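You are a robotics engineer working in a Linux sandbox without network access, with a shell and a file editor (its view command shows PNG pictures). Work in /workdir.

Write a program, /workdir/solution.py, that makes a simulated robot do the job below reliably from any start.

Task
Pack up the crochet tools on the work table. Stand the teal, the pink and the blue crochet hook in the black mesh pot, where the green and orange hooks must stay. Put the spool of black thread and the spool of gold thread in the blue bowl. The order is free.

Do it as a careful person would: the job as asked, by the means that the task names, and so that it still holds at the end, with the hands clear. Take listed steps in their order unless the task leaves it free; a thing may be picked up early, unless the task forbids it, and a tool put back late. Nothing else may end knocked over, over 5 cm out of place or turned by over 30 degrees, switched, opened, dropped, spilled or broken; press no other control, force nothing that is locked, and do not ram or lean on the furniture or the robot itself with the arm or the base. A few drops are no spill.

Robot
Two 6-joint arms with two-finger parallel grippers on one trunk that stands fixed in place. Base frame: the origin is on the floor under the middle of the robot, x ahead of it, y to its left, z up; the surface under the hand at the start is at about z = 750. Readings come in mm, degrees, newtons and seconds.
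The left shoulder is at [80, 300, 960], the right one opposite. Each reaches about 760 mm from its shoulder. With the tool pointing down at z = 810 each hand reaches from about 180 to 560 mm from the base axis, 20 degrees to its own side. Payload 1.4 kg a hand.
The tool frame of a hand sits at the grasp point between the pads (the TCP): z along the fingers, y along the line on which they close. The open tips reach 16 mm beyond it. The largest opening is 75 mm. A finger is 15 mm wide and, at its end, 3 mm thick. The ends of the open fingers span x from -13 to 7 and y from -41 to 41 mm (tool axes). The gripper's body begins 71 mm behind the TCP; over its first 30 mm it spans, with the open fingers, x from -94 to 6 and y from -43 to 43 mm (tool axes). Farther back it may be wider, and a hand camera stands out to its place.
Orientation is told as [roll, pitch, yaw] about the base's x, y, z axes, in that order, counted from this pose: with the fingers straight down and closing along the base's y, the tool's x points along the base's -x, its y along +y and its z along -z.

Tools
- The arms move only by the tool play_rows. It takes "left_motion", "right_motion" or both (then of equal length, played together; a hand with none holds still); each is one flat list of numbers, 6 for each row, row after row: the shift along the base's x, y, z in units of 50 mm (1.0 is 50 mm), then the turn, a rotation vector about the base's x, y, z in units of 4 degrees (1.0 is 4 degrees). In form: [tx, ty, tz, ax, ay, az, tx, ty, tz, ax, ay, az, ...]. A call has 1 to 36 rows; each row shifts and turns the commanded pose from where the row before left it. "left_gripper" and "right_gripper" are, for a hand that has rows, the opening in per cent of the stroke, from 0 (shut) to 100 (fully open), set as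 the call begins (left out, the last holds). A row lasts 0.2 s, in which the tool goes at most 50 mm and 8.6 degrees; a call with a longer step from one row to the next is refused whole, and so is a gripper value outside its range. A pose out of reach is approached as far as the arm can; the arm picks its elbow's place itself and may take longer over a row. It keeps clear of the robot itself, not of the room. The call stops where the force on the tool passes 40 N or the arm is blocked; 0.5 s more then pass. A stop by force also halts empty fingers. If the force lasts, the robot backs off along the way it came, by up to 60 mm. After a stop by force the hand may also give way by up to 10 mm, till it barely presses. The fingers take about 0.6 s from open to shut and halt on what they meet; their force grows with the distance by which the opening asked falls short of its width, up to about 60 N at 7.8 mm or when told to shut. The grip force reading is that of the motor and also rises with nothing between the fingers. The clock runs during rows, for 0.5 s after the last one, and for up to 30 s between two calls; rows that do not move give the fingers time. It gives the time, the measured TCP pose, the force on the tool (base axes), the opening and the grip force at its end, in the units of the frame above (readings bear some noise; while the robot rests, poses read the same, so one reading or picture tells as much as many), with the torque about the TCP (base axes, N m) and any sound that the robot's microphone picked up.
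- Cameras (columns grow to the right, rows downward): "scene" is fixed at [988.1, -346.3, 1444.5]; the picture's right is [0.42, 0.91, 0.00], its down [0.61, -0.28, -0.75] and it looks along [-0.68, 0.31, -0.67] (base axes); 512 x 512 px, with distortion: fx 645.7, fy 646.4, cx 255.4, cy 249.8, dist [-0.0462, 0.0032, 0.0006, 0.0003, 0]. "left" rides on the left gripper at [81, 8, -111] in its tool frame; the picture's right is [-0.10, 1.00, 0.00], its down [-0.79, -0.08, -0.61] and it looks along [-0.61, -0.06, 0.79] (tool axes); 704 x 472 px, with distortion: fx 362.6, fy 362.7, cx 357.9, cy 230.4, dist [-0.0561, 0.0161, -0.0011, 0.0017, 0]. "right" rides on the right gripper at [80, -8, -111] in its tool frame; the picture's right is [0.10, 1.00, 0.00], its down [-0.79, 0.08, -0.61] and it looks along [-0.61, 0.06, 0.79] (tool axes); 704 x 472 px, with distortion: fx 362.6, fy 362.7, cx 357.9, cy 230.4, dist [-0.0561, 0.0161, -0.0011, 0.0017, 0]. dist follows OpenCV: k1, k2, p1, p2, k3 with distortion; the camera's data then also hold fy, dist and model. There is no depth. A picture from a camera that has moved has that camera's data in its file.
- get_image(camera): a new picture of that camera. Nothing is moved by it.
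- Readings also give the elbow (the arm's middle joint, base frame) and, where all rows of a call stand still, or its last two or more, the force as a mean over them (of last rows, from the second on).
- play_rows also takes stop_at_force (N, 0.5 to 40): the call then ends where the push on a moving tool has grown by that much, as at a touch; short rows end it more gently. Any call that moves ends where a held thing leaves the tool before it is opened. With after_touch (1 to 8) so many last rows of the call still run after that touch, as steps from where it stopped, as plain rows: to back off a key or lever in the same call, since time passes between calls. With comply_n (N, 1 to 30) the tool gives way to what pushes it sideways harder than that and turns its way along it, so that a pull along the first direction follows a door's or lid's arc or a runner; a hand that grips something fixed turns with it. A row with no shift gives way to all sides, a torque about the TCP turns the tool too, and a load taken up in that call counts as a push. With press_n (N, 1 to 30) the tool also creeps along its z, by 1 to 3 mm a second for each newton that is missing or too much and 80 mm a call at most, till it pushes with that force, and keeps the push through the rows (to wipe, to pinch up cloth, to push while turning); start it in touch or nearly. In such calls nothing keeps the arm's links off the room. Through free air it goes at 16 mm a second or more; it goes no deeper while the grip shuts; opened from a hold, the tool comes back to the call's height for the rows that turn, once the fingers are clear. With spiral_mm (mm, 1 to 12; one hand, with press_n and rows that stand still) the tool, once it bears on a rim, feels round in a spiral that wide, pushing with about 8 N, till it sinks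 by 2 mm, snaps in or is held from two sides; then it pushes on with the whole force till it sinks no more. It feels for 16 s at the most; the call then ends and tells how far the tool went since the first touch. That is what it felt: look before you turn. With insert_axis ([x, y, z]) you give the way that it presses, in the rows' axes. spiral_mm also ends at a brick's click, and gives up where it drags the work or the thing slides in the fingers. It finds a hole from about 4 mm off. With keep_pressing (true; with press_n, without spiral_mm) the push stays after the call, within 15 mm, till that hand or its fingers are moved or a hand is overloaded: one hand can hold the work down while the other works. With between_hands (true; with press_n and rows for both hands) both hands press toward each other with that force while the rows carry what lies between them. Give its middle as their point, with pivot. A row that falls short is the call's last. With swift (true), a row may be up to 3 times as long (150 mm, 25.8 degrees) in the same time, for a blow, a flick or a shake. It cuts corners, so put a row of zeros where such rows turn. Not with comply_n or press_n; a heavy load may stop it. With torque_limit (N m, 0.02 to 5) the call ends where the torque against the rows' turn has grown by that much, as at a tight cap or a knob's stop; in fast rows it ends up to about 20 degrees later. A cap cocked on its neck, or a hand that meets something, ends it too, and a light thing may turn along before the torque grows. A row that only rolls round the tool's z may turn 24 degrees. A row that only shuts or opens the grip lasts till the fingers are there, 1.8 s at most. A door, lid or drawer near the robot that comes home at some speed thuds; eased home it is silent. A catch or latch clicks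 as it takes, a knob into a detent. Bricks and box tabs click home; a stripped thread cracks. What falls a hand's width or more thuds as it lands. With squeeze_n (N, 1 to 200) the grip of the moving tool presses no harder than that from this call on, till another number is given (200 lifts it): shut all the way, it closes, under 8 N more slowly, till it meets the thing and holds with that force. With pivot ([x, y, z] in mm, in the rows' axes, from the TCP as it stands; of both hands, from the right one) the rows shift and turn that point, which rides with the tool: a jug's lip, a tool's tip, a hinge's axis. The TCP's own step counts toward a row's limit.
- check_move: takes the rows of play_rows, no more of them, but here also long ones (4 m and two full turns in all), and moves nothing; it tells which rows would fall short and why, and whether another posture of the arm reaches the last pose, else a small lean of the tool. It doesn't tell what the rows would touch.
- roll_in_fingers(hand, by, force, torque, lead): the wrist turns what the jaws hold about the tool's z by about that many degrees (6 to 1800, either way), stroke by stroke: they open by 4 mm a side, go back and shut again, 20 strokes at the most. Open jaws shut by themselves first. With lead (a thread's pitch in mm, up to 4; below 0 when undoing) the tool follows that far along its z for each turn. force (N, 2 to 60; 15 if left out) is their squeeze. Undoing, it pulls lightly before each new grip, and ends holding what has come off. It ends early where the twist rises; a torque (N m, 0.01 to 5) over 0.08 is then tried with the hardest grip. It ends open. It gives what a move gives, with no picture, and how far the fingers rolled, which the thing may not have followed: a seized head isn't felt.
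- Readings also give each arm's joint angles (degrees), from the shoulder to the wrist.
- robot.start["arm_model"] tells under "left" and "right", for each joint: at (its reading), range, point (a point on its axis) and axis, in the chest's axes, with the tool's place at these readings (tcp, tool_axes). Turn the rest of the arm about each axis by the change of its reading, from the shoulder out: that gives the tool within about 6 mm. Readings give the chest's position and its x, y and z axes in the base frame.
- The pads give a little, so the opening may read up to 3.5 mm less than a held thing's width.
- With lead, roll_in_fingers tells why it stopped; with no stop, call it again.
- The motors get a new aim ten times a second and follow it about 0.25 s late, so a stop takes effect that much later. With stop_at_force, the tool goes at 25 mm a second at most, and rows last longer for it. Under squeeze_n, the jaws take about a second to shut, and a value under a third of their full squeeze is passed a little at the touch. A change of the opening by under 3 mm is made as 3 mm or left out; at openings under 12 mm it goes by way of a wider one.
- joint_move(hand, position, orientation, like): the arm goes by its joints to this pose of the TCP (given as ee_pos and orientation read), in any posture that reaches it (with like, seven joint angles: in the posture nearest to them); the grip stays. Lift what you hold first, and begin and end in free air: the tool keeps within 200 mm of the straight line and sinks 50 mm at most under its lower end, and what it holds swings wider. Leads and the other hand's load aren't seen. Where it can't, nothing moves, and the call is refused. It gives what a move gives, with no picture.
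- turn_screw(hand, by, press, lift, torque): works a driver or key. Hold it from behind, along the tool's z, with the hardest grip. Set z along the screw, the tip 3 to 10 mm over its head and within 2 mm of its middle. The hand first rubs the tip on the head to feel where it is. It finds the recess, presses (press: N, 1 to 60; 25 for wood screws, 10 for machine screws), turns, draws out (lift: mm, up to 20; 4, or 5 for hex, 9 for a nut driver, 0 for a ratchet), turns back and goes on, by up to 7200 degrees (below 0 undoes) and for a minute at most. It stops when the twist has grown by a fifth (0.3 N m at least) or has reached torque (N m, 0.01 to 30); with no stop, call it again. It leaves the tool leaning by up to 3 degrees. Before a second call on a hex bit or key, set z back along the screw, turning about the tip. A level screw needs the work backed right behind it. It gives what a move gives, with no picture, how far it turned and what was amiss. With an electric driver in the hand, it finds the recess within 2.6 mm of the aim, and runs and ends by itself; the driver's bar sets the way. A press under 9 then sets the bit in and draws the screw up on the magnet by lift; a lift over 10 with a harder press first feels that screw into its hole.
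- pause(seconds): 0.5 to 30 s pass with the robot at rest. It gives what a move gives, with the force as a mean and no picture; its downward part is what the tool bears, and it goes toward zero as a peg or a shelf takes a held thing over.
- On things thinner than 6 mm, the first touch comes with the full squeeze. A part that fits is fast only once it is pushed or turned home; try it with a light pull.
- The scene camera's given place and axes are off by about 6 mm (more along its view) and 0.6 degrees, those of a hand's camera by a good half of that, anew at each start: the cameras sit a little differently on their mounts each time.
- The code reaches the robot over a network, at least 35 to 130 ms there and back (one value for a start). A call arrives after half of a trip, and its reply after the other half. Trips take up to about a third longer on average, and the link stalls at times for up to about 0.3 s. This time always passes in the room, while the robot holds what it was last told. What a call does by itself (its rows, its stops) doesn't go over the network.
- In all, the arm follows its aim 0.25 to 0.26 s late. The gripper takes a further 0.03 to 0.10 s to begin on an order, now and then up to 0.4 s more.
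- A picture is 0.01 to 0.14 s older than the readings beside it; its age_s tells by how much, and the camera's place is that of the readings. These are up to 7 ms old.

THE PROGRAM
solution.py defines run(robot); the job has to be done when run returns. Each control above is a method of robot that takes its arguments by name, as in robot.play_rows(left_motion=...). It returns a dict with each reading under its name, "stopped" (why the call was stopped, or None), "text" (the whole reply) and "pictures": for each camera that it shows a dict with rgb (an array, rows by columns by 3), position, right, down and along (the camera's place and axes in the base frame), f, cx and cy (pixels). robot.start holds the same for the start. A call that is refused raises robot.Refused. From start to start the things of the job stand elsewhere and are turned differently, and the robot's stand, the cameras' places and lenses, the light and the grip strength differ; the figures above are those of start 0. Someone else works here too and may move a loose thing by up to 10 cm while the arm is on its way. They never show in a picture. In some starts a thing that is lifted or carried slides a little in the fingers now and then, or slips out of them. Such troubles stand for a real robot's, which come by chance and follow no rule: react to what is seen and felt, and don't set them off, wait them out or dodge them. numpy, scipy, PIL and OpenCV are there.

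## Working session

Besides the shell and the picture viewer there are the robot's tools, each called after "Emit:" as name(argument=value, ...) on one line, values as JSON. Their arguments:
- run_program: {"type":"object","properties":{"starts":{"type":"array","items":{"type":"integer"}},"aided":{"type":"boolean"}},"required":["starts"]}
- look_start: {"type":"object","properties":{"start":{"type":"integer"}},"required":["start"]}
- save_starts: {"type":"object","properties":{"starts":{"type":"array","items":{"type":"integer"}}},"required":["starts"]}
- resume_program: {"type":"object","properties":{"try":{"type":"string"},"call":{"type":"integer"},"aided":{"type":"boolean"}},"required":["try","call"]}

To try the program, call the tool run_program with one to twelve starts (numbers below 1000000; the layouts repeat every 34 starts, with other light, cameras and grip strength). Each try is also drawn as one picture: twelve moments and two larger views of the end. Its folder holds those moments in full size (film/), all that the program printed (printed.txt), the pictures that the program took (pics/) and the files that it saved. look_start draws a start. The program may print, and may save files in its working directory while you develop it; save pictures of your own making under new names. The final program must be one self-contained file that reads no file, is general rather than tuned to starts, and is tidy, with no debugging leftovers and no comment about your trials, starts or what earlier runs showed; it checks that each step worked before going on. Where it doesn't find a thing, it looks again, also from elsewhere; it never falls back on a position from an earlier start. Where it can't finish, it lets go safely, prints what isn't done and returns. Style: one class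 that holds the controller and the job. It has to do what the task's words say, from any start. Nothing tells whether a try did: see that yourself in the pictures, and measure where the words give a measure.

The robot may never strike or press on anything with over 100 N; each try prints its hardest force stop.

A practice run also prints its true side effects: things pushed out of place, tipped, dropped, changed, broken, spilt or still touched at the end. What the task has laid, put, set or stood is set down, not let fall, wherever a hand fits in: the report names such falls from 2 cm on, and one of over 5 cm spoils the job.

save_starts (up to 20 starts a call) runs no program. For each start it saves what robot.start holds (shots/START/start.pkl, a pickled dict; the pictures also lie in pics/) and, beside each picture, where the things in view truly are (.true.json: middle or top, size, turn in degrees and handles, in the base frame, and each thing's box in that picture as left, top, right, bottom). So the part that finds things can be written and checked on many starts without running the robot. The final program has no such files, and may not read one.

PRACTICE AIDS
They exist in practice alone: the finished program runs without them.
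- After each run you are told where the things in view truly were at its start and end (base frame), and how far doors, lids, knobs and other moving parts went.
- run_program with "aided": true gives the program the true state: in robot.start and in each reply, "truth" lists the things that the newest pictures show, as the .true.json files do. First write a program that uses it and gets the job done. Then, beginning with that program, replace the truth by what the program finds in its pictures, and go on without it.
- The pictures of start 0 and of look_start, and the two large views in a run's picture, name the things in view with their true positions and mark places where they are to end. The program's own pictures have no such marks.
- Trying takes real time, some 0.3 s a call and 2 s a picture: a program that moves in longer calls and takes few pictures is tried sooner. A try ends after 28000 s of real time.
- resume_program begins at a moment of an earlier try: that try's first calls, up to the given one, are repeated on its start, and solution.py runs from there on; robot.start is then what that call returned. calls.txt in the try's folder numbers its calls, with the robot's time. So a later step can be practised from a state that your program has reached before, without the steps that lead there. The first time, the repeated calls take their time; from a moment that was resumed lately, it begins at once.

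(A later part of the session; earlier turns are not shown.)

View /workdir/dev/o.png

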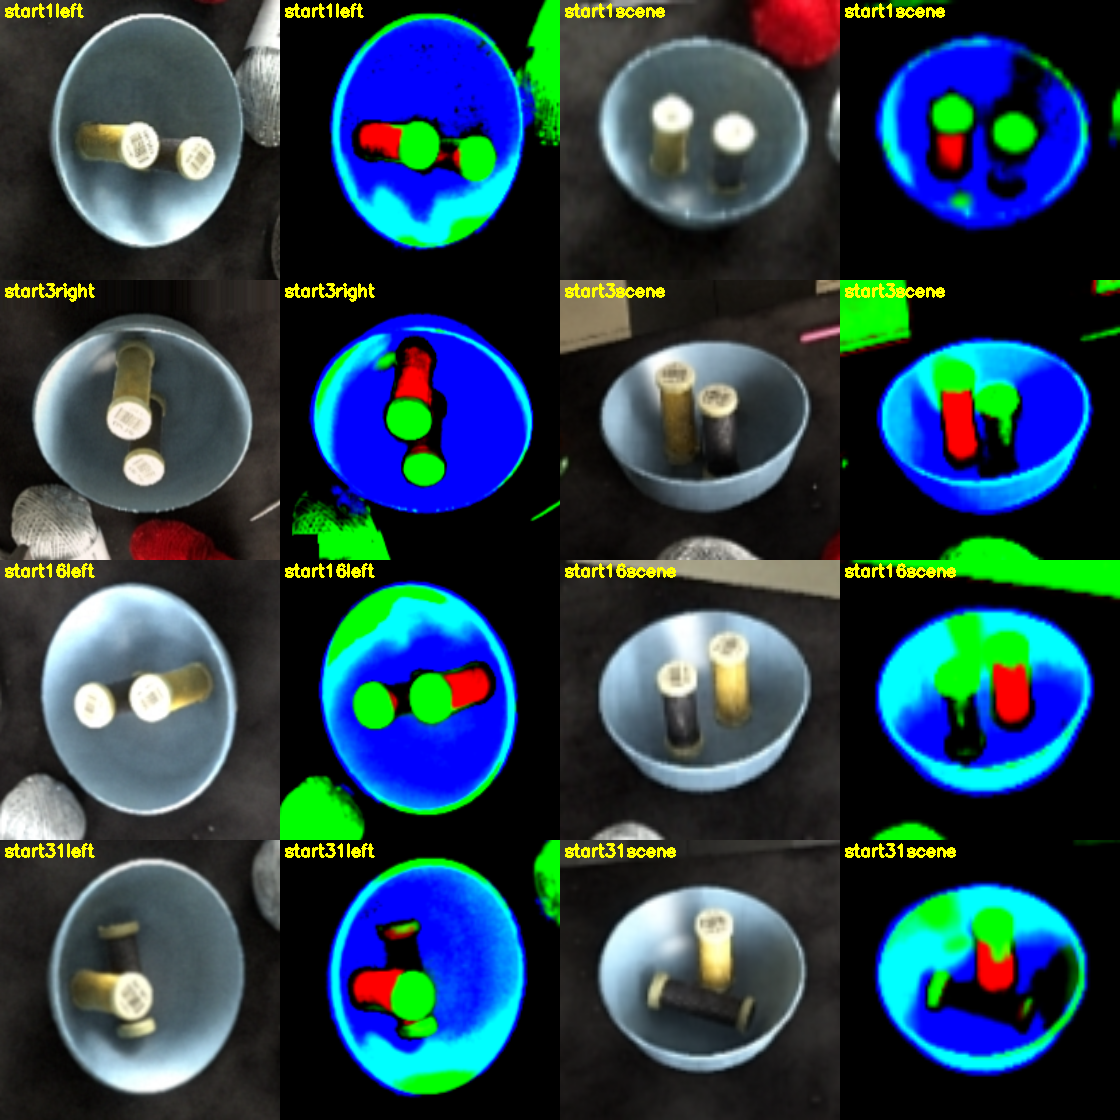

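```bash
cd /workdir && wc -l src/*.py && cat src/a_head.py src/b_kin.py src/c_cam.py
```

```text
   17 src/a_head.py
  113 src/b_kin.py
  219 src/c_cam.py
  287 src/d_see.py
  117 src/e_room.py
  243 src/k_ctl.py
  210 src/l_plan.py
  364 src/m_job.py
 1570 total
"""Pack up the crochet tools: three hooks into the mesh pot, two spools into the blue bowl.

The robot first photographs the table with both hand cameras and calibrates its arms on the
cloth's texture. Every grasp and every release is then planned against what the cameras show,
looked at again from close by, and checked afterwards. Units are mm and degrees, in the base frame.
"""
from types import SimpleNamespace as Record

import cv2
import numpy as np
from scipy import ndimage
from scipy.optimize import least_squares, minimize
from scipy.spatial.transform import Rotation

TABLE = 750.0
UP = np.array([0.0, 0.0, 1.0])

# ---------------------------------------------------------------- the arms

SIDE = {"left": 1, "right": -1}
OTHER = {"left": "right", "right": "left"}
STROKE = 75.0
UPPER_ARM, FOREARM, WRIST, STRAIGHT_ELBOW = 264.0, 252.25, 74.0, 13.76
WRIST_TO_TCP = np.array([44.0, 0.0, 166.3])
JOINT_LOW = np.array([-148.0, -88.0, STRAIGHT_ELBOW, -88.0, 2.0, -118.0])
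JOINT_HIGH = np.array([173.0, 118.0, 175.0, 88.0, 178.0, 118.0])
FINGERS_DOWN = np.diag([-1.0, 1.0, -1.0])
FRICTION = np.array([0.18, 0.45, 0.3, 0.2, 0.2, 0.22])
LINK_WEIGHTS = np.array([13.7, 9.8, 4.9, 3.9, 6.9])

# An arm's calibration: 6 joint offsets, 3 for the shift of its foot, 4 for the sag of joints
# 2 to 5 per N m, and 6 for the seat of its camera. These are the prior's mean and spread.
ARM_MEAN = np.array([0.0] * 9 + [0.04, 0.13, 0.35, 0.55] + [0.0] * 6)
ARM_SPREAD = np.array([1, 1, 1, 3, 3, 3, 12, 8, 5, 0.02, 0.06, 0.15, 0.2, 0.7, 0.5, 0.9, 0.35, 0.35, 0.35])


def unit(v):
    return v / np.maximum(np.linalg.norm(v, axis=-1, keepdims=True), 1e-9)


def turn(axis, degrees):
    """Rotation matrices about the x, y or z axis (0, 1, 2)."""
    a = np.radians(degrees)
    i, j = (axis + 1) % 3, (axis + 2) % 3
    m = np.zeros(np.shape(a) + (3, 3))
    m[..., axis, axis] = 1
    m[..., i, i] = m[..., j, j] = np.cos(a)
    m[..., j, i] = np.sin(a)
    m[..., i, j] = -np.sin(a)
    return m


def from_rotvec(degrees):
    return Rotation.from_rotvec(degrees, degrees=True).as_matrix()


def to_rotvec(matrix):
    return Rotation.from_matrix(matrix).as_rotvec(degrees=True)


def attitude(heading, pitch=0.0, bank=0.0, roll=0.0):
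    """Tool axes for fingers that lean from straight down toward a heading, the camera behind them."""
    return turn(2, heading) @ turn(0, bank) @ turn(1, np.negative(pitch)) @ FINGERS_DOWN @ turn(2, roll)


def foot(hand):
    return np.array([60.0, 300.0 * SIDE[hand], 960.0])


def chain(hand, q):
    """Shoulder, elbow, wrist joint, wrist centre and TCP, the wrist's axes and the tool's axes."""
    q1, q2, q3, q4, q5, q6 = np.moveaxis(q, -1, 0)
    swing = turn(2, -SIDE[hand] * q1)
    wrist_axes = swing @ turn(1, q2 + q3 + q4)
    tool = wrist_axes @ turn(0, -SIDE[hand] * (q5 - 90)) @ turn(2, -SIDE[hand] * q6)
    links = [foot(hand) + 20 * swing[..., 0], UPPER_ARM * (swing @ turn(1, q2))[..., 2],
             FOREARM * (swing @ turn(1, q2 + q3 - STRAIGHT_ELBOW))[..., 2],
             WRIST * wrist_axes[..., 2], tool @ WRIST_TO_TCP]
    return np.cumsum(np.stack(links, -2), -2), wrist_axes, tool


def forward(hand, q):
    points, _, tool = chain(hand, q)
    return points[..., 4, :], tool


def inverse(hand, p, axes):
    """Joint angles for a tool pose; out of reach, the elbow's angle lies below its range."""
    w = p - axes @ WRIST_TO_TCP - foot(hand)
    swing = np.degrees(np.arctan2(w[..., 1], w[..., 0]))
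    m = turn(2, -swing) @ axes
    pitch = np.arctan2(m[..., 0, 2], m[..., 2, 2]) % (2 * np.pi)
    out = np.hypot(w[..., 0], w[..., 1]) - 20 - WRIST * np.sin(pitch)
    rise = w[..., 2] - WRIST * np.cos(pitch)
    cosine = (out ** 2 + rise ** 2 - UPPER_ARM ** 2 - FOREARM ** 2) / (2 * UPPER_ARM * FOREARM)
    bend = np.arccos(np.clip(cosine, -1, 1)) - np.sqrt(2 * np.maximum(cosine - 1, 0))
    lift = np.arctan2(out, rise) - np.arctan2(FOREARM * np.sin(bend), UPPER_ARM + FOREARM * np.cos(bend))
    q2, q3 = np.degrees(lift), np.degrees(bend) + STRAIGHT_ELBOW
    q5 = 90 + SIDE[hand] * np.degrees(np.arcsin(np.clip(m[..., 1, 2], -1, 1)))
    q6 = -SIDE[hand] * np.degrees(np.arctan2(m[..., 1, 0], m[..., 1, 1]))
    return np.stack([-SIDE[hand] * swing, q2, q3, np.degrees(pitch) - q2 - q3, q5, q6], -1)


def joint_margin(q):
    return np.minimum(q - JOINT_LOW, JOINT_HIGH - q).min(-1)


def joint_error(hand, q, calibration):
    """How far the links stand from the motors' readings: fixed offsets and sag under their weight."""
    points, wrist_axes, tool = chain(hand, q)
    masses = np.concatenate([(points[..., :3, :] + points[..., 1:4, :]) / 2, points[..., 3:4, :],
                             (points[..., 4, :] + tool @ [-40.0, 0, -95])[..., None, :]], -2)
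    error = np.zeros(np.shape(q)) + calibration[:6]
    for j in range(4):
        axis = wrist_axes[..., 1] if j < 3 else -SIDE[hand] * wrist_axes[..., 0]
        moment = (LINK_WEIGHTS[j:, None] * (masses[..., j:, :] - points[..., j:j + 1, :])).sum(-2) / 1000
        error[..., j + 1] += calibration[9 + j] * (moment[..., 0] * axis[..., 1] - moment[..., 1] * axis[..., 0])
    return error


def true_pose(hand, q, calibration):
    p, axes = forward(hand, q + joint_error(hand, q, calibration))
    return p + calibration[6:9], axes


def motor_angles(hand, p, axes, calibration):
    q = inverse(hand, p - calibration[6:9], axes)
    return q - joint_error(hand, q - calibration[:6], calibration)


# ---------------------------------------------------------------- cameras

# Hull of one finger, measured from its pad, and the outlines of both as the left camera sees them.
FINGER_HULL = np.array([(7, 0, 17), (7, 3.5, 16), (7, 10, -14), (7, 25, -54), (7, 25, -72), (7, 2, -72),
                        (-6, 0, 17), (-13, 0, 13), (-60, 2, -30), (-94, 2, -50), (-94, 25, -72)], float)
FINGER_OUTLINES = [
    [(6, -40.8, 15.4), (6, -43, 6), (6, -45.3, -7.5), (6, -46.6, -12.7), (6, -50.7, -21.2), (6, -54.8, -29.8)],
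    [(6, 40.5, 13.9), (6, 42.4, 1.5), (6, 45, -10.6), (6, 47.1, -16.7), (6, 51.7, -28.7)],
    [(4.5, -37.5, 16.4), (-1.6, -37.5, 15.7), (-8.1, -38, 13.8), (-18.2, -38.7, 5.5), (-36.5, -40, -12.4)],
    [(4.1, 37.5, 17.7), (-5.3, 37.5, 18.7), (-15.1, 38, 13.9), (-25.4, 38.7, 5.7), (-41.7, 40, -11.4)]]


def nominal_seat(hand):
    """Place and axes (right, down, along) of a hand's camera in the tool frame."""
    s = SIDE[hand]
    axes = [[-0.0974 * s, -0.787, -0.6092], [0.9952, -0.077 * s, -0.0597 * s], [0, -0.6122, 0.7907]]
    return np.array([80.45, 7.9 * s, -111.5]), Rotation.from_matrix(axes).as_matrix()


def make_view(name, picture):
    axes = Rotation.from_matrix(np.column_stack([picture[k] for k in ("right", "down", "along")])).as_matrix()
    lens = np.array([[picture["f"], 0, picture["cx"]], [0, picture.get("fy", picture["f"]), picture["cy"]], [0, 0, 1.0]])
    return Record(name=name, rgb=np.asarray(picture["rgb"]), place=np.array(picture["position"], float), axes=axes,
                  lens=lens, dist=np.array(picture.get("dist", np.zeros(5)), float))


def project(view, points):
    """Pixels of points; what lies behind or far beside the camera lands outside the picture."""
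    c = (points - view.place) @ view.axes
    depth = np.maximum(c[..., 2], 0.6 * np.hypot(c[..., 0], c[..., 1]) + 1e-6)
    x, y = c[..., 0] / depth, c[..., 1] / depth
    k1, k2, p1, p2, k3 = view.dist
    r2 = x * x + y * y
    gain = 1 + r2 * (k1 + r2 * (k2 + r2 * k3))
    u = x * gain + 2 * p1 * x * y + p2 * (r2 + 2 * x * x)
    v = y * gain + 2 * p2 * x * y + p1 * (r2 + 2 * y * y)
    return np.stack([view.lens[0, 0] * u + view.lens[0, 2], view.lens[1, 1] * v + view.lens[1, 2]], -1)


def rays(view, pixels):
    flat = cv2.undistortPoints(np.asarray(pixels, float).reshape(-1, 1, 2), view.lens, view.dist)[:, 0]
    return unit(np.column_stack([flat, np.ones(len(flat))]) @ view.axes.T)


def meet_plane(origin, directions, point, normal=UP):
    return origin + directions * (((point - origin) @ normal) / (directions @ normal))[..., None]


def sample(image, pixels):
    """The image's values at pixels of any shape; 0 outside."""
    flat = pixels.reshape(-1, 2).astype(np.float32)
    rows = np.resize(flat, (-(-len(flat) // 512), 512, 2))
    values = cv2.remap(image, rows, None, cv2.INTER_LINEAR)
    return values.reshape((-1,) + image.shape[2:])[:len(flat)].reshape(pixels.shape[:-1] + image.shape[2:])


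def blur(image, sigma):
    return cv2.GaussianBlur(image, (0, 0), sigma)


def fill_hull(mask, view, points):
    ahead = (points - view.place) @ view.axes[:, 2] > 5
    if ahead.sum() > 2:
        cv2.fillConvexPoly(mask, cv2.convexHull(project(view, points[ahead]).astype(np.int32)), 1)
    return mask


def robot_mask(view, arms, margin):
    """1 where the robot hides the room; arms maps a hand to its joint points, tool axes and opening."""
    mask = np.zeros(view.rgb.shape[:2], np.uint8)
    ball = unit(np.array(np.meshgrid(*[[-1.0, 0, 1]] * 3)).reshape(3, -1).T)
    for hand, (joints, tool, opening) in arms.items():
        for s in (1, -1):
            fill_hull(mask, view, joints[4] + ((FINGER_HULL + [0, opening / 2, 0]) * [1, s, 1]) @ tool.T)
        body = np.array(np.meshgrid([7.0, -95], [-50.0, 50], [-63.0, -100])).reshape(3, -1).T
        fill_hull(mask, view, joints[4] + body @ tool.T)
        if hand != view.name:
            neck, stalk, lens = joints[4] + np.array([[-44, 0, -100], [-20, 0, -124], [86, 0, -124]]) @ tool.T
            for a, b, radius in [(joints[0], joints[1], 45), (joints[1], joints[2], 45), (joints[2], joints[3], 62),
                                 (joints[3], neck, 42), (stalk, lens, 14)]:
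                fill_hull(mask, view, np.vstack([a + radius * ball, b + radius * ball]))
    return cv2.dilate(mask, np.ones((2 * margin + 1,) * 2, np.uint8))


def seat_from_fingers(hand, views):
    """The camera's place in the tool frame, from the outline of the open fingers, which never moves."""
    slopes = []
    for view in views:
        grey = blur(np.log(view.rgb.mean(2, dtype=np.float32) + 10), 0.8)
        slopes.append(np.hypot(cv2.Sobel(grey, cv2.CV_32F, 1, 0), cv2.Sobel(grey, cv2.CV_32F, 0, 1)))
    edges = np.sqrt(np.minimum(np.median(slopes, 0), 0.8)).astype(np.float32)
    edges -= blur(edges, 5)
    outline = np.vstack([np.linspace(a, b, 8) for line in FINGER_OUTLINES for a, b in zip(line, line[1:])])
    outline[:, 1] *= SIDE[hand]
    place, axes = nominal_seat(hand)
    camera = Record(place=np.zeros(3), axes=axes, lens=views[0].lens, dist=views[0].dist)
    for span, steps, sigma in ((10, 21, 1.5), (1.6, 9, 0.7), (0.4, 9, 0.5)):
        places = place + np.array(np.meshgrid(*[np.linspace(-span, span, steps)] * 3)).reshape(3, -1).T
        place = places[sample(blur(edges, sigma), project(camera, outline - places[:, None])).mean(1).argmax()]
    return place


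# ---------------------------------------------------------------- registration on the cloth

def table_grid(step):
    x, y = np.meshgrid(np.arange(270.0, 920, step), np.arange(-500.0, 500, step), indexing="ij")
    return np.stack([x, y, np.full_like(x, TABLE)], -1)


CLOTH_STEP = 1.5
CLOTH = table_grid(CLOTH_STEP)


def pixel_size(view, points):
    """Length on the table that one pixel covers."""
    return ((points - view.place) ** 2).sum(-1) / max(view.place[2] - TABLE, 1) / view.lens[0, 0]


def cloth_texture(view):
    """The bare cloth's mottling as seen from above, and the weight that each of its cells deserves."""
    smooth = blur(view.rgb.astype(np.float32), 1.2)
    bare = (np.ptp(smooth, axis=2) < 0.22 * (smooth.max(2) + 25)) & (smooth.mean(2) < 115) & (view.hidden == 0)
    bare = cv2.erode(bare.astype(np.uint8), np.ones((5, 5), np.uint8)).astype(np.float32)
    pixels, size = project(view, CLOTH), pixel_size(view, CLOTH)
    valid = ((sample(bare, pixels) > 0.99) & (size < 3.5)).astype(np.float32)
    grey = sample(np.log(blur(view.rgb.mean(2, dtype=np.float32), 0.8) + 12), pixels) * valid
    fine, broad = (blur(grey, sigma) / (blur(valid, sigma) + 1e-4) for sigma in (1.2, 7))
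    return np.clip(fine - broad, -0.12, 0.12) * valid, (valid / (1 + size)).astype(np.float32)


def blend_textures(textures):
    weight = sum(w for _, w in textures)
    return sum(t * w for t, w in textures) / (weight + 1e-6), weight


def match_textures(a, b, radius, step=16, half=16):
    """Pairs of table points at which two textures show the same patch, outliers removed."""
    shared = cv2.blur(((a[1] > 0) & (b[1] > 0)).astype(np.float32), (2 * half + 1,) * 2)
    edge = half + radius
    pairs = []
    for i, j in np.argwhere(shared[edge:-edge:step, edge:-edge:step] > 0.7) * step + edge:
        fit = cv2.matchTemplate(b[0][i - edge:i + edge + 1, j - edge:j + edge + 1],
                                a[0][i - half:i + half + 1, j - half:j + half + 1], cv2.TM_CCOEFF_NORMED)
        r, c = np.unravel_index(fit.argmax(), fit.shape)
        if fit[r, c] > 0.5 and 0 < r < 2 * radius and 0 < c < 2 * radius:
            peak = [k - radius + (f[0] - f[2]) / (2 * (f[0] + f[2] - 2 * f[1]) - 1e-9)
                    for k, f in ((r, fit[r - 1:r + 2, c]), (c, fit[r, c - 1:c + 2]))]
            pairs.append((CLOTH[i, j], CLOTH[i, j] + CLOTH_STEP * np.append(peak, 0)))
    pairs = np.array(pairs).reshape(-1, 2, 3)
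    if len(pairs) < 8:
        return pairs[:0]
    warp, inliers = cv2.findHomography(pairs[:, 0, :2].copy(), pairs[:, 1, :2].copy(), cv2.RANSAC, 3.0)
    return pairs[:0] if warp is None or inliers.sum() < 8 else pairs[inliers.ravel() > 0]


def register(view, reference, radii, spread):
    """Correct a view's pose till its cloth agrees with the reference; False leaves it as it was."""
    place, axes, change = view.place, view.axes, np.zeros(6)
    for radius in radii:
        pairs = match_textures(cloth_texture(view), reference, radius, step=12)
        if len(pairs) < 10:
            view.place, view.axes = place, axes
            return False
        seen = (pairs[:, 0] - view.place) @ view.axes

        def misfit(x):
            hits = meet_plane(place + x[:3], seen @ (from_rotvec(x[3:]) @ axes).T, TABLE * UP)
            return np.append((hits - pairs[:, 1])[:, :2], x / np.repeat(spread, 3))

        change = least_squares(misfit, change, loss="soft_l1").x
        view.place, view.axes = place + change[:3], from_rotvec(change[3:]) @ axes
    return True


def camera_pose(hand, q, seat, calibration):
    p, tool = true_pose(hand, q, calibration)
    return p + tool @ (seat + calibration[13:16]), tool @ from_rotvec(calibration[16:]) @ nominal_seat(hand)[1]


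def adjust(views, seats, calibrations, scene_pose):
    """Bundle adjustment of the views' poses and both arms' calibrations over all pairs of views."""
    textures = [cloth_texture(view) for view in views]
    index, seen, spread = [], [], []
    for a in range(len(views)):
        for b in range(a):
            pairs = match_textures(textures[a], textures[b], 6, step=22)
            index += [(a, b)] * len(pairs)
            seen.append(np.stack([(pairs[:, k] - views[v].place) @ views[v].axes for k, v in enumerate((a, b))], 1))
            spread.append(0.6 + 0.3 * (pixel_size(views[a], pairs[:, 0]) + pixel_size(views[b], pairs[:, 1])))
    index, seen, spread = np.array(index, int).reshape(-1, 2), np.vstack(seen), np.concatenate(spread)
    places, axes = np.array([v.place for v in views]), np.array([v.axes for v in views])
    own = {name: [i for i, v in enumerate(views) if v.name == name] for name in ("scene", *SIDE)}

    def unpack(x):
        change = x[:6 * len(views)].reshape(-1, 6)
        arms = dict(zip(SIDE, x[6 * len(views):].reshape(2, -1)))
        return places + change[:, :3], from_rotvec(change[:, 3:]) @ axes, arms

    def misfit(x):
        place, axis, arms = unpack(x)
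        hits = meet_plane(place[index], np.einsum("nkij,nkj->nki", axis[index], seen), TABLE * UP)
        apart = ((hits[:, 0] - hits[:, 1])[:, :2] / spread[:, None]).ravel()
        terms = [apart / (1 + apart ** 2) ** 0.25]
        for name, rows in own.items():
            if rows and name == "scene":
                terms += [(place[rows] - scene_pose[0]) / 5, to_rotvec(axis[rows] @ scene_pose[1].T) / 0.45]
            elif rows:
                p, a = camera_pose(name, np.array([views[i].q for i in rows]), seats[name], arms[name])
                terms += [(place[rows] - p) / 0.7, to_rotvec(axis[rows] @ a.transpose(0, 2, 1)) / 0.13]
        terms += [(arms[hand] - ARM_MEAN) / ARM_SPREAD for hand in SIDE]
        return np.concatenate([t.ravel() for t in terms])

    start = np.concatenate([np.zeros(6 * len(views)), calibrations["left"], calibrations["right"]])
    place, axis, arms = unpack(least_squares(misfit, start, method="lm", ftol=1e-3, max_nfev=8 * len(start)).x)
    for view, p, a in zip(views, place, axis):
        view.place, view.axes = p, a
    return arms
```

```bash
cd /workdir && cat src/d_see.py src/e_room.py
```

```text
# ---------------------------------------------------------------- finding things

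HOOK_LENGTH = 149.0
HOOK_RADIUS = {"teal": 2.0, "pink": 2.2, "blue": 3.0, "green": 2.2, "orange": 2.5}
SPOOL_RADIUS, SPOOL_LENGTH = 10.0, 56.0
BOWL_RADIUS, BOWL_RIM = 54.5, TABLE + 46
POT_RADIUS, POT_RIM, POT_FLOOR = 40.0, TABLE + 98, TABLE + 4
CLOTH_TINT = np.array([1.07, 0.975, 0.955])

# Hue, its tolerance and the least saturation of each colour.
HUES = {"teal": (186, 15, 0.3), "pink": (334, 17, 0.25), "blue": (224, 15, 0.35), "green": (120, 45, 0.16),
        "orange": (24, 15, 0.45), "gold": (47, 17, 0.35), "bowl": (205, 19, 0.15)}


def ramp(x, low, high):
    return np.clip((x - low) / (high - low), 0, 1)


def develop(view):
    """Balance a view's colours on the cloth and note the cloth's brightness."""
    pixels = project(view, CLOTH[100::5, ::5].reshape(-1, 3))
    colours = sample(view.rgb.astype(np.float32), pixels)[seen_at(view, pixels)]
    colours = colours[(np.ptp(colours, axis=1) < 0.3 * colours.max(1)) & (colours.mean(1) < 120)]
    cloth = np.median(colours, 0) if len(colours) > 50 else 50 * CLOTH_TINT
    view.level = float(cloth.mean())
    view.colour = blur((view.rgb * (CLOTH_TINT * view.level / cloth)).astype(np.float32), 0.6)
    view.maps = {}


def seen_at(view, pixels):
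    return sample(1 - view.hidden, pixels) > 0


def colour_map(view, name):
    """How much each pixel looks like the named colour, from 0 to 1."""
    if name not in view.maps:
        hue, saturation, value = cv2.split(cv2.cvtColor(view.colour, cv2.COLOR_RGB2HSV))
        level = min(view.level, 60)
        if name == "white":
            likeness = ramp(view.colour.min(2) / level, 1.7, 2.7) * ramp(saturation, 0.42, 0.3)
        elif name == "black":
            likeness = ramp(view.colour[..., 1] / level, 2.0, 1.3) * (1 - colour_map(view, "gold"))
        elif name == "wire":
            grey = np.log(view.colour.min(2) + 10)
            likeness = ramp(cv2.morphologyEx(grey, cv2.MORPH_TOPHAT, np.ones((9, 9))), 0.1, 0.7)
        elif name == "clutter":
            likeness = np.maximum(ramp(value / view.level, 2.0, 2.6), ramp(saturation * value / (value + 30), 0.2, 0.3))
        else:
            centre, tolerance, least = HUES[name]
            likeness = (ramp(np.abs((hue - centre + 180) % 360 - 180), tolerance, 0.6 * tolerance)
                        * ramp(saturation, 0.6 * least, 1.2 * least) * ramp(saturation * value / level, 0.5 * least, 1.5 * least))
        view.maps[name] = (likeness * (1 - view.hidden)).astype(np.float32)
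    return view.maps[name]


def look_up(view, name, points):
    """A colour map's values at points in space, and whether the view shows them."""
    pixels = project(view, points)
    return sample(colour_map(view, name), pixels), seen_at(view, pixels)


def ring(radius, count):
    angles = np.linspace(0, 2 * np.pi, count, endpoint=False)
    return radius * np.column_stack([np.cos(angles), np.sin(angles), np.zeros(count)])


def pixel_span(view, points):
    return np.linalg.norm(points - view.place, axis=-1, keepdims=True) / view.lens[0, 0]


def ridge(views, name, points, direction):
    """Mean contrast of a hook's colour against both sides of it, and the weight of the views that show it."""
    total, weight = 0.0, 0.0
    for view in views:
        span = pixel_span(view, points)
        across = unit(np.cross(direction, points - view.place))
        core, seen = look_up(view, name, points + 0.5 * HOOK_RADIUS[name] * np.multiply.outer([-1, 1], across))
        sides, _ = look_up(view, name, points + np.multiply.outer([-1, 1], across * (HOOK_RADIUS[name] + 3 + 2 * span)))
        share = seen.all(0) / (0.7 + span[..., 0])
        total, weight = total + share * (core.mean(0) - sides.max(0)), weight + share
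    return total / np.maximum(weight, 1e-6), weight


def hook_cloud(views, name, plane, inside):
    """Points where a hook's colour is seen: on a plane, or else at the depth on which the views agree."""
    cloud = [np.zeros((0, 3))]
    for view in views:
        mask = (colour_map(view, name) > 0.5).astype(np.uint8)
        depth = cv2.distanceTransform(mask, cv2.DIST_L2, 3)
        pixels = np.argwhere((depth > 0) & (depth >= cv2.dilate(depth, np.ones((3, 3)))))[:, ::-1]
        if len(pixels):
            directions = rays(view, pixels[::len(pixels) // 200 + 1])
            if plane:
                cloud.append(meet_plane(view.place, directions, *plane))
            else:
                points = view.place + directions[:, None] * np.arange(60.0, 620, 2)[:, None] * (1 + (view.name == "scene"))
                votes = sum(look_up(other, name, points)[0] for other in views if other is not view) * inside(points)
                best = votes.argmax(1)
                cloud.append(points[np.arange(len(best)), best][votes.max(1) > 0.5])
    cloud = np.vstack(cloud)
    return cloud[inside(cloud)]


def centre_hook(views, name, ends, plane):
    """Shift a hook's ends sideways onto the middle of its colour in all views."""
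    t = np.linspace(0.04, 0.96, 24)[:, None]
    taps = np.linspace(-1, 1, 17)[:, None]
    for reach in (5.0, 3.5, 3.0):
        direction, points = unit(ends[1] - ends[0]), ends[0] + t * (ends[1] - ends[0])
        first = unit(np.cross(direction, plane[1] if plane else UP + [1e-3, 0, 0]))
        free = np.array([first] if plane else [first, np.cross(direction, first)])
        rows, offsets = [0.15 * np.eye(2 * len(free))], [np.zeros(2 * len(free))]
        for view in views:
            span = pixel_span(view, points)
            across, offset = unit(np.cross(direction, points - view.place)), taps * (HOOK_RADIUS[name] + reach)
            values, seen = look_up(view, name, points + offset[..., None] * across)
            weight = seen.all(0) * ramp(values.max(0) - values[[0, -1]].max(0), 0.2, 0.7) / (0.5 + span[:, 0])
            rows.append(weight[:, None] * np.hstack([(1 - t) * across @ free.T, t * across @ free.T]))
            offsets.append(weight * (values * offset).sum(0) / (values.sum(0) + 1e-6))
        ends = ends + np.linalg.lstsq(np.vstack(rows), np.concatenate(offsets), rcond=None)[0].reshape(2, -1) @ free
    return ends


def slide_hook(views, name, middles, directions, step):
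    """For each line, the stretch of a hook's length that shows its colour best: middles, scores, shares seen."""
    along = np.arange(-HOOK_LENGTH, HOOK_LENGTH, step)
    contrast, weight = ridge(views, name, middles[:, None] + along[:, None] * directions[:, None], directions[:, None])
    seen = np.minimum(weight / 0.4, 1)
    gain, share = (ndimage.uniform_filter1d(v, int(HOOK_LENGTH / step), mode="constant") for v in ((contrast - 0.2) * seen, seen))
    best = (gain - 1e-5 * np.abs(along)).argmax(1)
    rows = np.arange(len(best))
    return middles + along[best, None] * directions, gain[rows, best] + 0.2 * share[rows, best], share[rows, best]


def find_hook(views, name, inside, plane=None):
    """The best match for a hook among the points that inside() accepts, on a plane (point, normal) if given."""
    cloud = hook_cloud(views, name, plane, inside)
    if len(cloud) < 6:
        return None
    a, b = cloud[np.random.default_rng(0).integers(len(cloud), size=(2, 3000))]
    keep = np.flatnonzero(np.abs(np.linalg.norm(a - b, axis=1) - 85) < 65)[:500]
    if not len(keep):
        return None
    middles, directions = (a + b)[keep] / 2, unit(a - b)[keep]
    middles, scores, _ = slide_hook(views, name, middles, directions, 7.0)
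    found = []
    for i in np.argsort(-scores)[:4]:
        ends = centre_hook(views, name, middles[i] + np.outer([-0.5, 0.5], HOOK_LENGTH * directions[i]), plane)
        direction = unit(ends[1:] - ends[:1])
        middle, score, share = slide_hook(views, name, ends.mean(0)[None], direction, 0.5)
        found.append(Record(ends=middle + np.outer([-0.5, 0.5], HOOK_LENGTH * direction), score=score[0], share=share[0]))
    return max(found, key=lambda hook: hook.score)


def aim_at_hook(view, name, ends):
    """A hook shifted across the line of sight to where one view shows it."""
    ends = centre_hook([view], name, ends, None)
    direction = unit(ends[1:] - ends[:1])
    _, score, share = slide_hook([view], name, ends.mean(0)[None], direction, 2.0)
    return Record(ends=ends, score=score[0], share=share[0])


def spool_score(views, name, middles, axes):
    """How well spools of the named thread match the views: pale flanges, thread between them, nothing pale around."""
    total, weight = 0.0, 0.0
    for view in views:
        toward = unit(view.place - middles)
        facing = (toward * axes).sum(-1, keepdims=True)
        out = axes * np.where(facing < 0, -1, 1)
        near = unit(toward - facing * axes)
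        frame = np.stack([out, near, np.cross(out, near)], -2)
        disc = np.array([(27, 0, 0), (27, 7.5, 0), (27, -7.5, 0), (27, 5, 6), (27, 5, -6), (27, -4, 7), (27, -4, -7)])
        around = np.array([(27, 0, 13), (27, 0, -13), (30, -9, 9), (30, -9, -9), (30, -12.5, 0)])
        flange = np.array([(-26.5, 10, 0), (-26.5, 8, 6), (-26.5, 8, -6)])
        thread = np.array([(t, 8, s) for t in (-18, -6, 6, 17) for s in (-4, 4)])
        (disc, seen), (around, _), (flange, _), (thread, thread_seen) = (
            look_up(view, colour, middles[:, None] + points @ frame)
            for colour, points in (("white", disc), ("white", around), ("white", flange), (name, thread)))
        share = seen.all(1) * (thread_seen.mean(1) > 0.4) / (0.7 + pixel_span(view, middles)[:, 0])
        body = thread.sum(1) / np.maximum(thread_seen.sum(1), 1)
        total += share * np.stack([disc.mean(1) - around.mean(1), body, flange.mean(1)])
        weight += share
    disc, body, flange = np.maximum(total / (weight + 0.1), 0)
    return disc * np.sqrt(body) * (0.8 + 0.4 * flange)


def find_spool(views, name, cells, lying):
    """The best match for a spool that stands or lies on the given points of the ground."""
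    flanges = cells + UP * (SPOOL_RADIUS if lying else SPOOL_LENGTH - 1)
    values, seen = np.sum([look_up(view, "white", flanges) for view in views], 0)
    flanges = flanges[values > (0.3 if lying else 0.5) * np.maximum(seen, 1)]
    if not len(flanges):
        return None
    axes = ring(1, 24) if lying else UP[None]
    middles, axes = (flanges[:, None] - 27 * axes).reshape(-1, 3), np.tile(axes, (len(flanges), 1))
    best = spool_score(views, name, middles, axes).argmax()
    middle, axis = middles[best], axes[best]
    for span in (4.0, 2.5):
        x, y, angle = np.array(np.meshgrid(*[np.linspace(-span, span, 9)] * 2, np.arange(-3, 4) * span if lying else 0)).reshape(3, -1)
        middles, axes = middle + np.column_stack([x, y, 0 * x]), turn(2, angle) @ axis
        scores = spool_score(views, name, middles, axes)
        weights = np.exp((scores - scores.max()) / 0.04)
        middle, axis = weights @ middles / weights.sum(), unit(weights @ axes)
    return Record(ends=middle + np.outer([-0.5, 0.5], SPOOL_LENGTH * axis), score=scores.max())


def aim_at_spool(view, name, ends):
    """A spool shifted across the line of sight to where one view shows it."""
    middle, axis = ends.mean(0), unit(ends[1] - ends[0])
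    across = frame(middle - view.place, [0.01, 0, 1])[:, 1:]
    for span in (10.0, 3.0):
        middles = middle + np.column_stack(combinations(*[np.linspace(-span, span, 15)] * 2)) @ across.T
        scores = spool_score([view], name, middles, np.tile(axis, (len(middles), 1)))
        weights = np.exp((scores - scores.max()) / 0.04)
        middle = weights @ middles / weights.sum()
    return Record(ends=ends + middle - ends.mean(0), score=scores.max())


def best_of(matches, least):
    return max([match for match in matches if match and match.score > least], key=lambda match: match.score, default=None)


def find_rim(views, name, height, inner, outer):
    """The circle at a height that shows a colour at the inner radius and lacks it at the outer ones."""
    cells = table_grid(1.5) + UP * (height - TABLE)
    looks = [(*look_up(view, name, cells), 1 / (0.7 + pixel_span(view, cells)[..., 0])) for view in views]
    weight = sum(seen * share for _, seen, share in looks)
    mean = (sum(value * share for value, _, share in looks) / (weight + 0.05)).astype(np.float32)
    distance = 1.5 * np.hypot(*np.mgrid[-45:46, -45:46])
    inner_band, *outer_bands = (np.exp(-((distance - radius) / 1.8) ** 2) for radius in (inner, *outer))
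    kernel = inner_band / inner_band.sum() - sum(band / band.sum() for band in outer_bands) / len(outer_bands)
    scores = cv2.filter2D(mean, -1, kernel, borderType=cv2.BORDER_CONSTANT)
    weights = np.exp((scores - scores.max()) / 0.02) * (scores > 0.9 * scores.max())
    near = np.linalg.norm(cells - cells.reshape(-1, 3)[scores.argmax()], axis=-1) < 8
    return Record(centre=np.average(cells[near], 0, weights[near] + 1e-9), score=scores.max())


def find_bowl(views):
    return find_rim(views, "bowl", BOWL_RIM, BOWL_RADIUS - 4, [BOWL_RADIUS + 3])


def find_pot(views):
    return find_rim(views, "wire", POT_RIM, POT_RADIUS - 1.5, [POT_RADIUS - 8, POT_RADIUS + 5])


GROUND_STEP = 2.5
GROUND = table_grid(GROUND_STEP)


def measure_ground(views, shapes):
    """Heights of the clutter on the ground grid, and the table's outline; shapes are point sets to leave out.

    The room is swept level by level: a surface lies where the views agree on its texture.
    """
    layers = []
    for view in views:
        tops = np.zeros(view.hidden.shape, np.float32)
        for points in shapes:
            tops = np.maximum(tops, fill_hull(np.zeros_like(view.hidden), view, points) * np.float32(points[:, 2].max() - TABLE))
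        tops[view.hidden > 0] = np.inf
        layers.append((np.dstack([blur(np.log(view.colour.max(2) + 15), 0.7), tops == 0, colour_map(view, "clutter")]), tops))

    def level(height):
        total = energy = count = clutter = empty = 0.0
        for view, (layer, tops) in zip(views, layers):
            pixels = project(view, GROUND + UP * height)
            grey, seen, likeness = cv2.split(sample(layer, pixels))
            seen = (seen > 0.99).astype(np.float32)
            texture = (grey - blur(grey * seen, 2.4) / (blur(seen, 2.4) + 1e-4)) * seen
            texture /= np.sqrt(blur(texture ** 2, 2.4) + 1e-3)
            total, energy, count, clutter = total + texture, energy + texture ** 2, count + seen, clutter + likeness * seen
            empty = empty + sample(((tops > 0) & (tops < height + 3)).astype(np.float32), pixels)
        return blur((total ** 2 - energy) / np.maximum(count * (count - 1), 12), 2.4), clutter / np.maximum(count + empty, 1), count

    levels = np.arange(1.5, 125, 3)
    agreement, clutter, count = (np.array(part) for part in zip(*map(level, levels)))
    bare = cv2.morphologyEx(((clutter[0] < 0.3) & (count[0] > 1)).astype(np.uint8), cv2.MORPH_OPEN, np.ones((11, 11)))
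    parts = ndimage.label(bare)[0]
    cloth = (parts == 1 + np.bincount(parts.ravel())[1:].argmax()).astype(np.uint8)
    table = cv2.fillConvexPoly(np.zeros_like(cloth), cv2.convexHull(cv2.findNonZero(cloth)), 1) > 0
    scores = agreement * ramp(clutter, 0.35, 0.75) * ramp(count, 2, 5) - 0.08 * ramp(levels, 50, 80)[:, None, None]
    scores[0] = np.maximum(agreement[0], 0.1)
    heights = ndimage.grey_opening(ndimage.median_filter(levels[scores.argmax(0)] - levels[0], 5), 6)
    heights = np.maximum(heights + 1.5 * (heights > 0), 3.0 * ((clutter[0] > 0.4) & (count[0] > 1)))
    return heights * ndimage.binary_erosion(table, iterations=4), table


# ---------------------------------------------------------------- shapes and distances

# Balls (x, y, z, radius) that fill a finger, measured from its pad, and the rest of the left hand.
FINGER_BALLS = np.array([(x, r, z, r) for z, first, last, count, r in [
    (14.5, -4, 5.5, 3, 1.5), (9, -14, 5, 4, 2.2), (1, -21, 4, 4, 3.2), (-9, -29, 2.5, 5, 4.7),
    (-21, -42, 0.5, 5, 6.7), (-35, -62, -2, 5, 9), (-52, -82, -5, 5, 12)] for x in np.linspace(first, last, count)])
HAND_BALLS = np.array([(x, y, -80, 20) for x in (-76, -44, -12) for y in (-32, 0, 32)]
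                      + [(-44, 0, -115, 32), (-44, 0, -145, 34), (86, 8, -124, 16)]
                      + [(x, 0, -124, 10) for x in (0, 20, 40, 60)], float)
LINK_BALLS = [(0, 0.5, 45), (0, 1, 50), (1, 0.25, 42), (1, 0.5, 42), (1, 0.75, 42), (1, 1, 42), (2, 1, 50)]
PAD = np.array([(7, 16), (-5, 16), (-13, 11), (-30, -12), (7, -12)], float)

# Radius and height of the middle of each vessel's wall.
BOWL_WALL = np.array([(0, 2), (26, 2), (38, 12), (47, 27), (53, 44)], float)
POT_WALL = np.array([(0, 2.5), (38.5, 2.5), (38.5, 96.5)])
FIELD_STEP = 4.0


def is_hook(name):
    return name in HOOK_RADIUS


def combinations(*options):
    """Every combination of the options, one array for each."""
    return [np.asarray(values, float)[index.ravel()] for values, index in zip(options, np.indices([len(o) for o in options]))]


def frame(first, second):
    """Right-handed axes: along the first direction, then toward the second."""
    first, second = np.broadcast_arrays(unit(first), second)
    third = unit(np.cross(first, second))
    return np.stack([first, np.cross(third, first), third], -1)


def carry(p, axes, points):
    """Points of the tool frame in the base frame."""
    return p[..., None, :] + points @ np.swapaxes(axes, -1, -2)


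def robot_balls(hand, joints, tool, opening):
    gap = np.multiply.outer(np.broadcast_to(opening, joints.shape[:-2]) / 2, [0, 1, 0])[..., None, :]
    parts = [carry(joints[..., 4, :], tool, (FINGER_BALLS[:, :3] + gap) * [1, s, 1]) for s in (1, -1)]
    parts.append(carry(joints[..., 4, :], tool, HAND_BALLS[:, :3] * [1, SIDE[hand], 1]))
    parts += [(1 - t) * joints[..., i:i + 1, :] + t * joints[..., i + 1:i + 2, :] for i, t, _ in LINK_BALLS]
    radii = np.concatenate([FINGER_BALLS[:, 3], FINGER_BALLS[:, 3], HAND_BALLS[:, 3], [r for _, _, r in LINK_BALLS]])
    return np.concatenate(parts, -2), radii


def thing_balls(name, ends):
    radius, count = (HOOK_RADIUS[name] + 0.5, 20) if is_hook(name) else (SPOOL_RADIUS + 1, 5)
    inset = 0 if is_hook(name) else 0.16
    t = np.linspace(inset, 1 - inset, count)[:, None]
    return (1 - t) * ends[..., :1, :] + t * ends[..., 1:, :], np.full(count, radius)


def segment_distance(points, a, b):
    t = np.clip((points - a) @ (b - a) / ((b - a) @ (b - a)), 0, 1)
    return np.linalg.norm(points - a - t[..., None] * (b - a), axis=-1)


def from_axis(points, centre):
    return np.linalg.norm((points - centre)[..., :2], axis=-1)


def wall_distance(points, centre, wall):
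    section = np.stack([from_axis(points, centre), points[..., 2] - TABLE], -1)
    return np.min([segment_distance(section, a, b) for a, b in zip(wall, wall[1:])], 0)


def thing_distance(points, name, ends):
    if is_hook(name):
        return segment_distance(points, *ends) - HOOK_RADIUS[name] - 0.5
    axis, offset = unit(ends[1] - ends[0]), points - ends.mean(0)
    along = offset @ axis
    beyond = np.stack([np.abs(along) - SPOOL_LENGTH / 2, np.linalg.norm(np.cross(offset, axis), axis=-1) - SPOOL_RADIUS])
    return np.linalg.norm(np.maximum(beyond, 0), axis=0) + np.minimum(beyond.max(0), 0)


def distance_field(heights):
    """Distance to the clutter for every cell of the ground grid, at every FIELD_STEP above the table."""
    levels = np.arange(0, 200, FIELD_STEP, dtype=np.float32)
    field = np.full(heights.shape + levels.shape, 200.0 ** 2, np.float32)
    for top in np.unique(heights[heights > 0]):
        apart = GROUND_STEP * cv2.distanceTransform((heights < top).astype(np.uint8), cv2.DIST_L2, cv2.DIST_MASK_PRECISE)
        np.minimum(field, apart[..., None] ** 2 + np.maximum(levels - np.float32(top), 0) ** 2, out=field)
    return np.sqrt(field)


def on_grid(values, points):
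    """A ground map's or the distance field's values at points."""
    index = (points - GROUND[0, 0]) / [GROUND_STEP, GROUND_STEP, FIELD_STEP]
    return ndimage.map_coordinates(values, np.moveaxis(index, -1, 0)[:values.ndim], order=1, mode="nearest")


def pad_overlap(ends):
    """How long a stretch of a thing's axis, given in the tool frame, lies well inside the pads."""
    points = (ends[..., :1, :] + np.linspace(0.02, 0.98, 25)[:, None] * np.diff(ends, axis=-2))[..., ::2]
    inward = unit(np.roll(PAD, -1, 0) - PAD) @ [[0, 1], [-1, 0]]
    inset = ((points[..., None, :] - PAD) * inward).sum(-1).min(-1)
    return ramp(inset, 0, 5).mean(-1) * np.linalg.norm(ends[..., 1, :] - ends[..., 0, :], axis=-1)


def hook_grips(name, stub, side, lean, depth):
    """A hook's ends in the tool frame, the short one first, and the direction across it toward the fingertips.

    The long end points to the camera's side (1) or away from it (-1), and the fingers lean toward it.
    """
    cosine, sine = np.cos(np.radians(lean)), np.sin(np.radians(lean))
    along, down = np.stack([side * cosine, 0 * sine, sine], -1), np.stack([-side * sine, 0 * sine, cosine], -1)
    corners = np.insert(PAD[:3], 1, 0, axis=1)
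    reach = down @ corners.T
    weights = np.exp((reach - reach.max(-1, keepdims=True)) / 2)
    tip = weights @ corners / weights.sum(-1, keepdims=True)
    pinch = tip + down * (reach.max(-1) - (tip * down).sum(-1) - HOOK_RADIUS[name] - depth)[..., None]
    return pinch[..., None, :] + np.stack([-stub, HOOK_LENGTH - stub], -1)[..., None] * along[..., None, :], down
```

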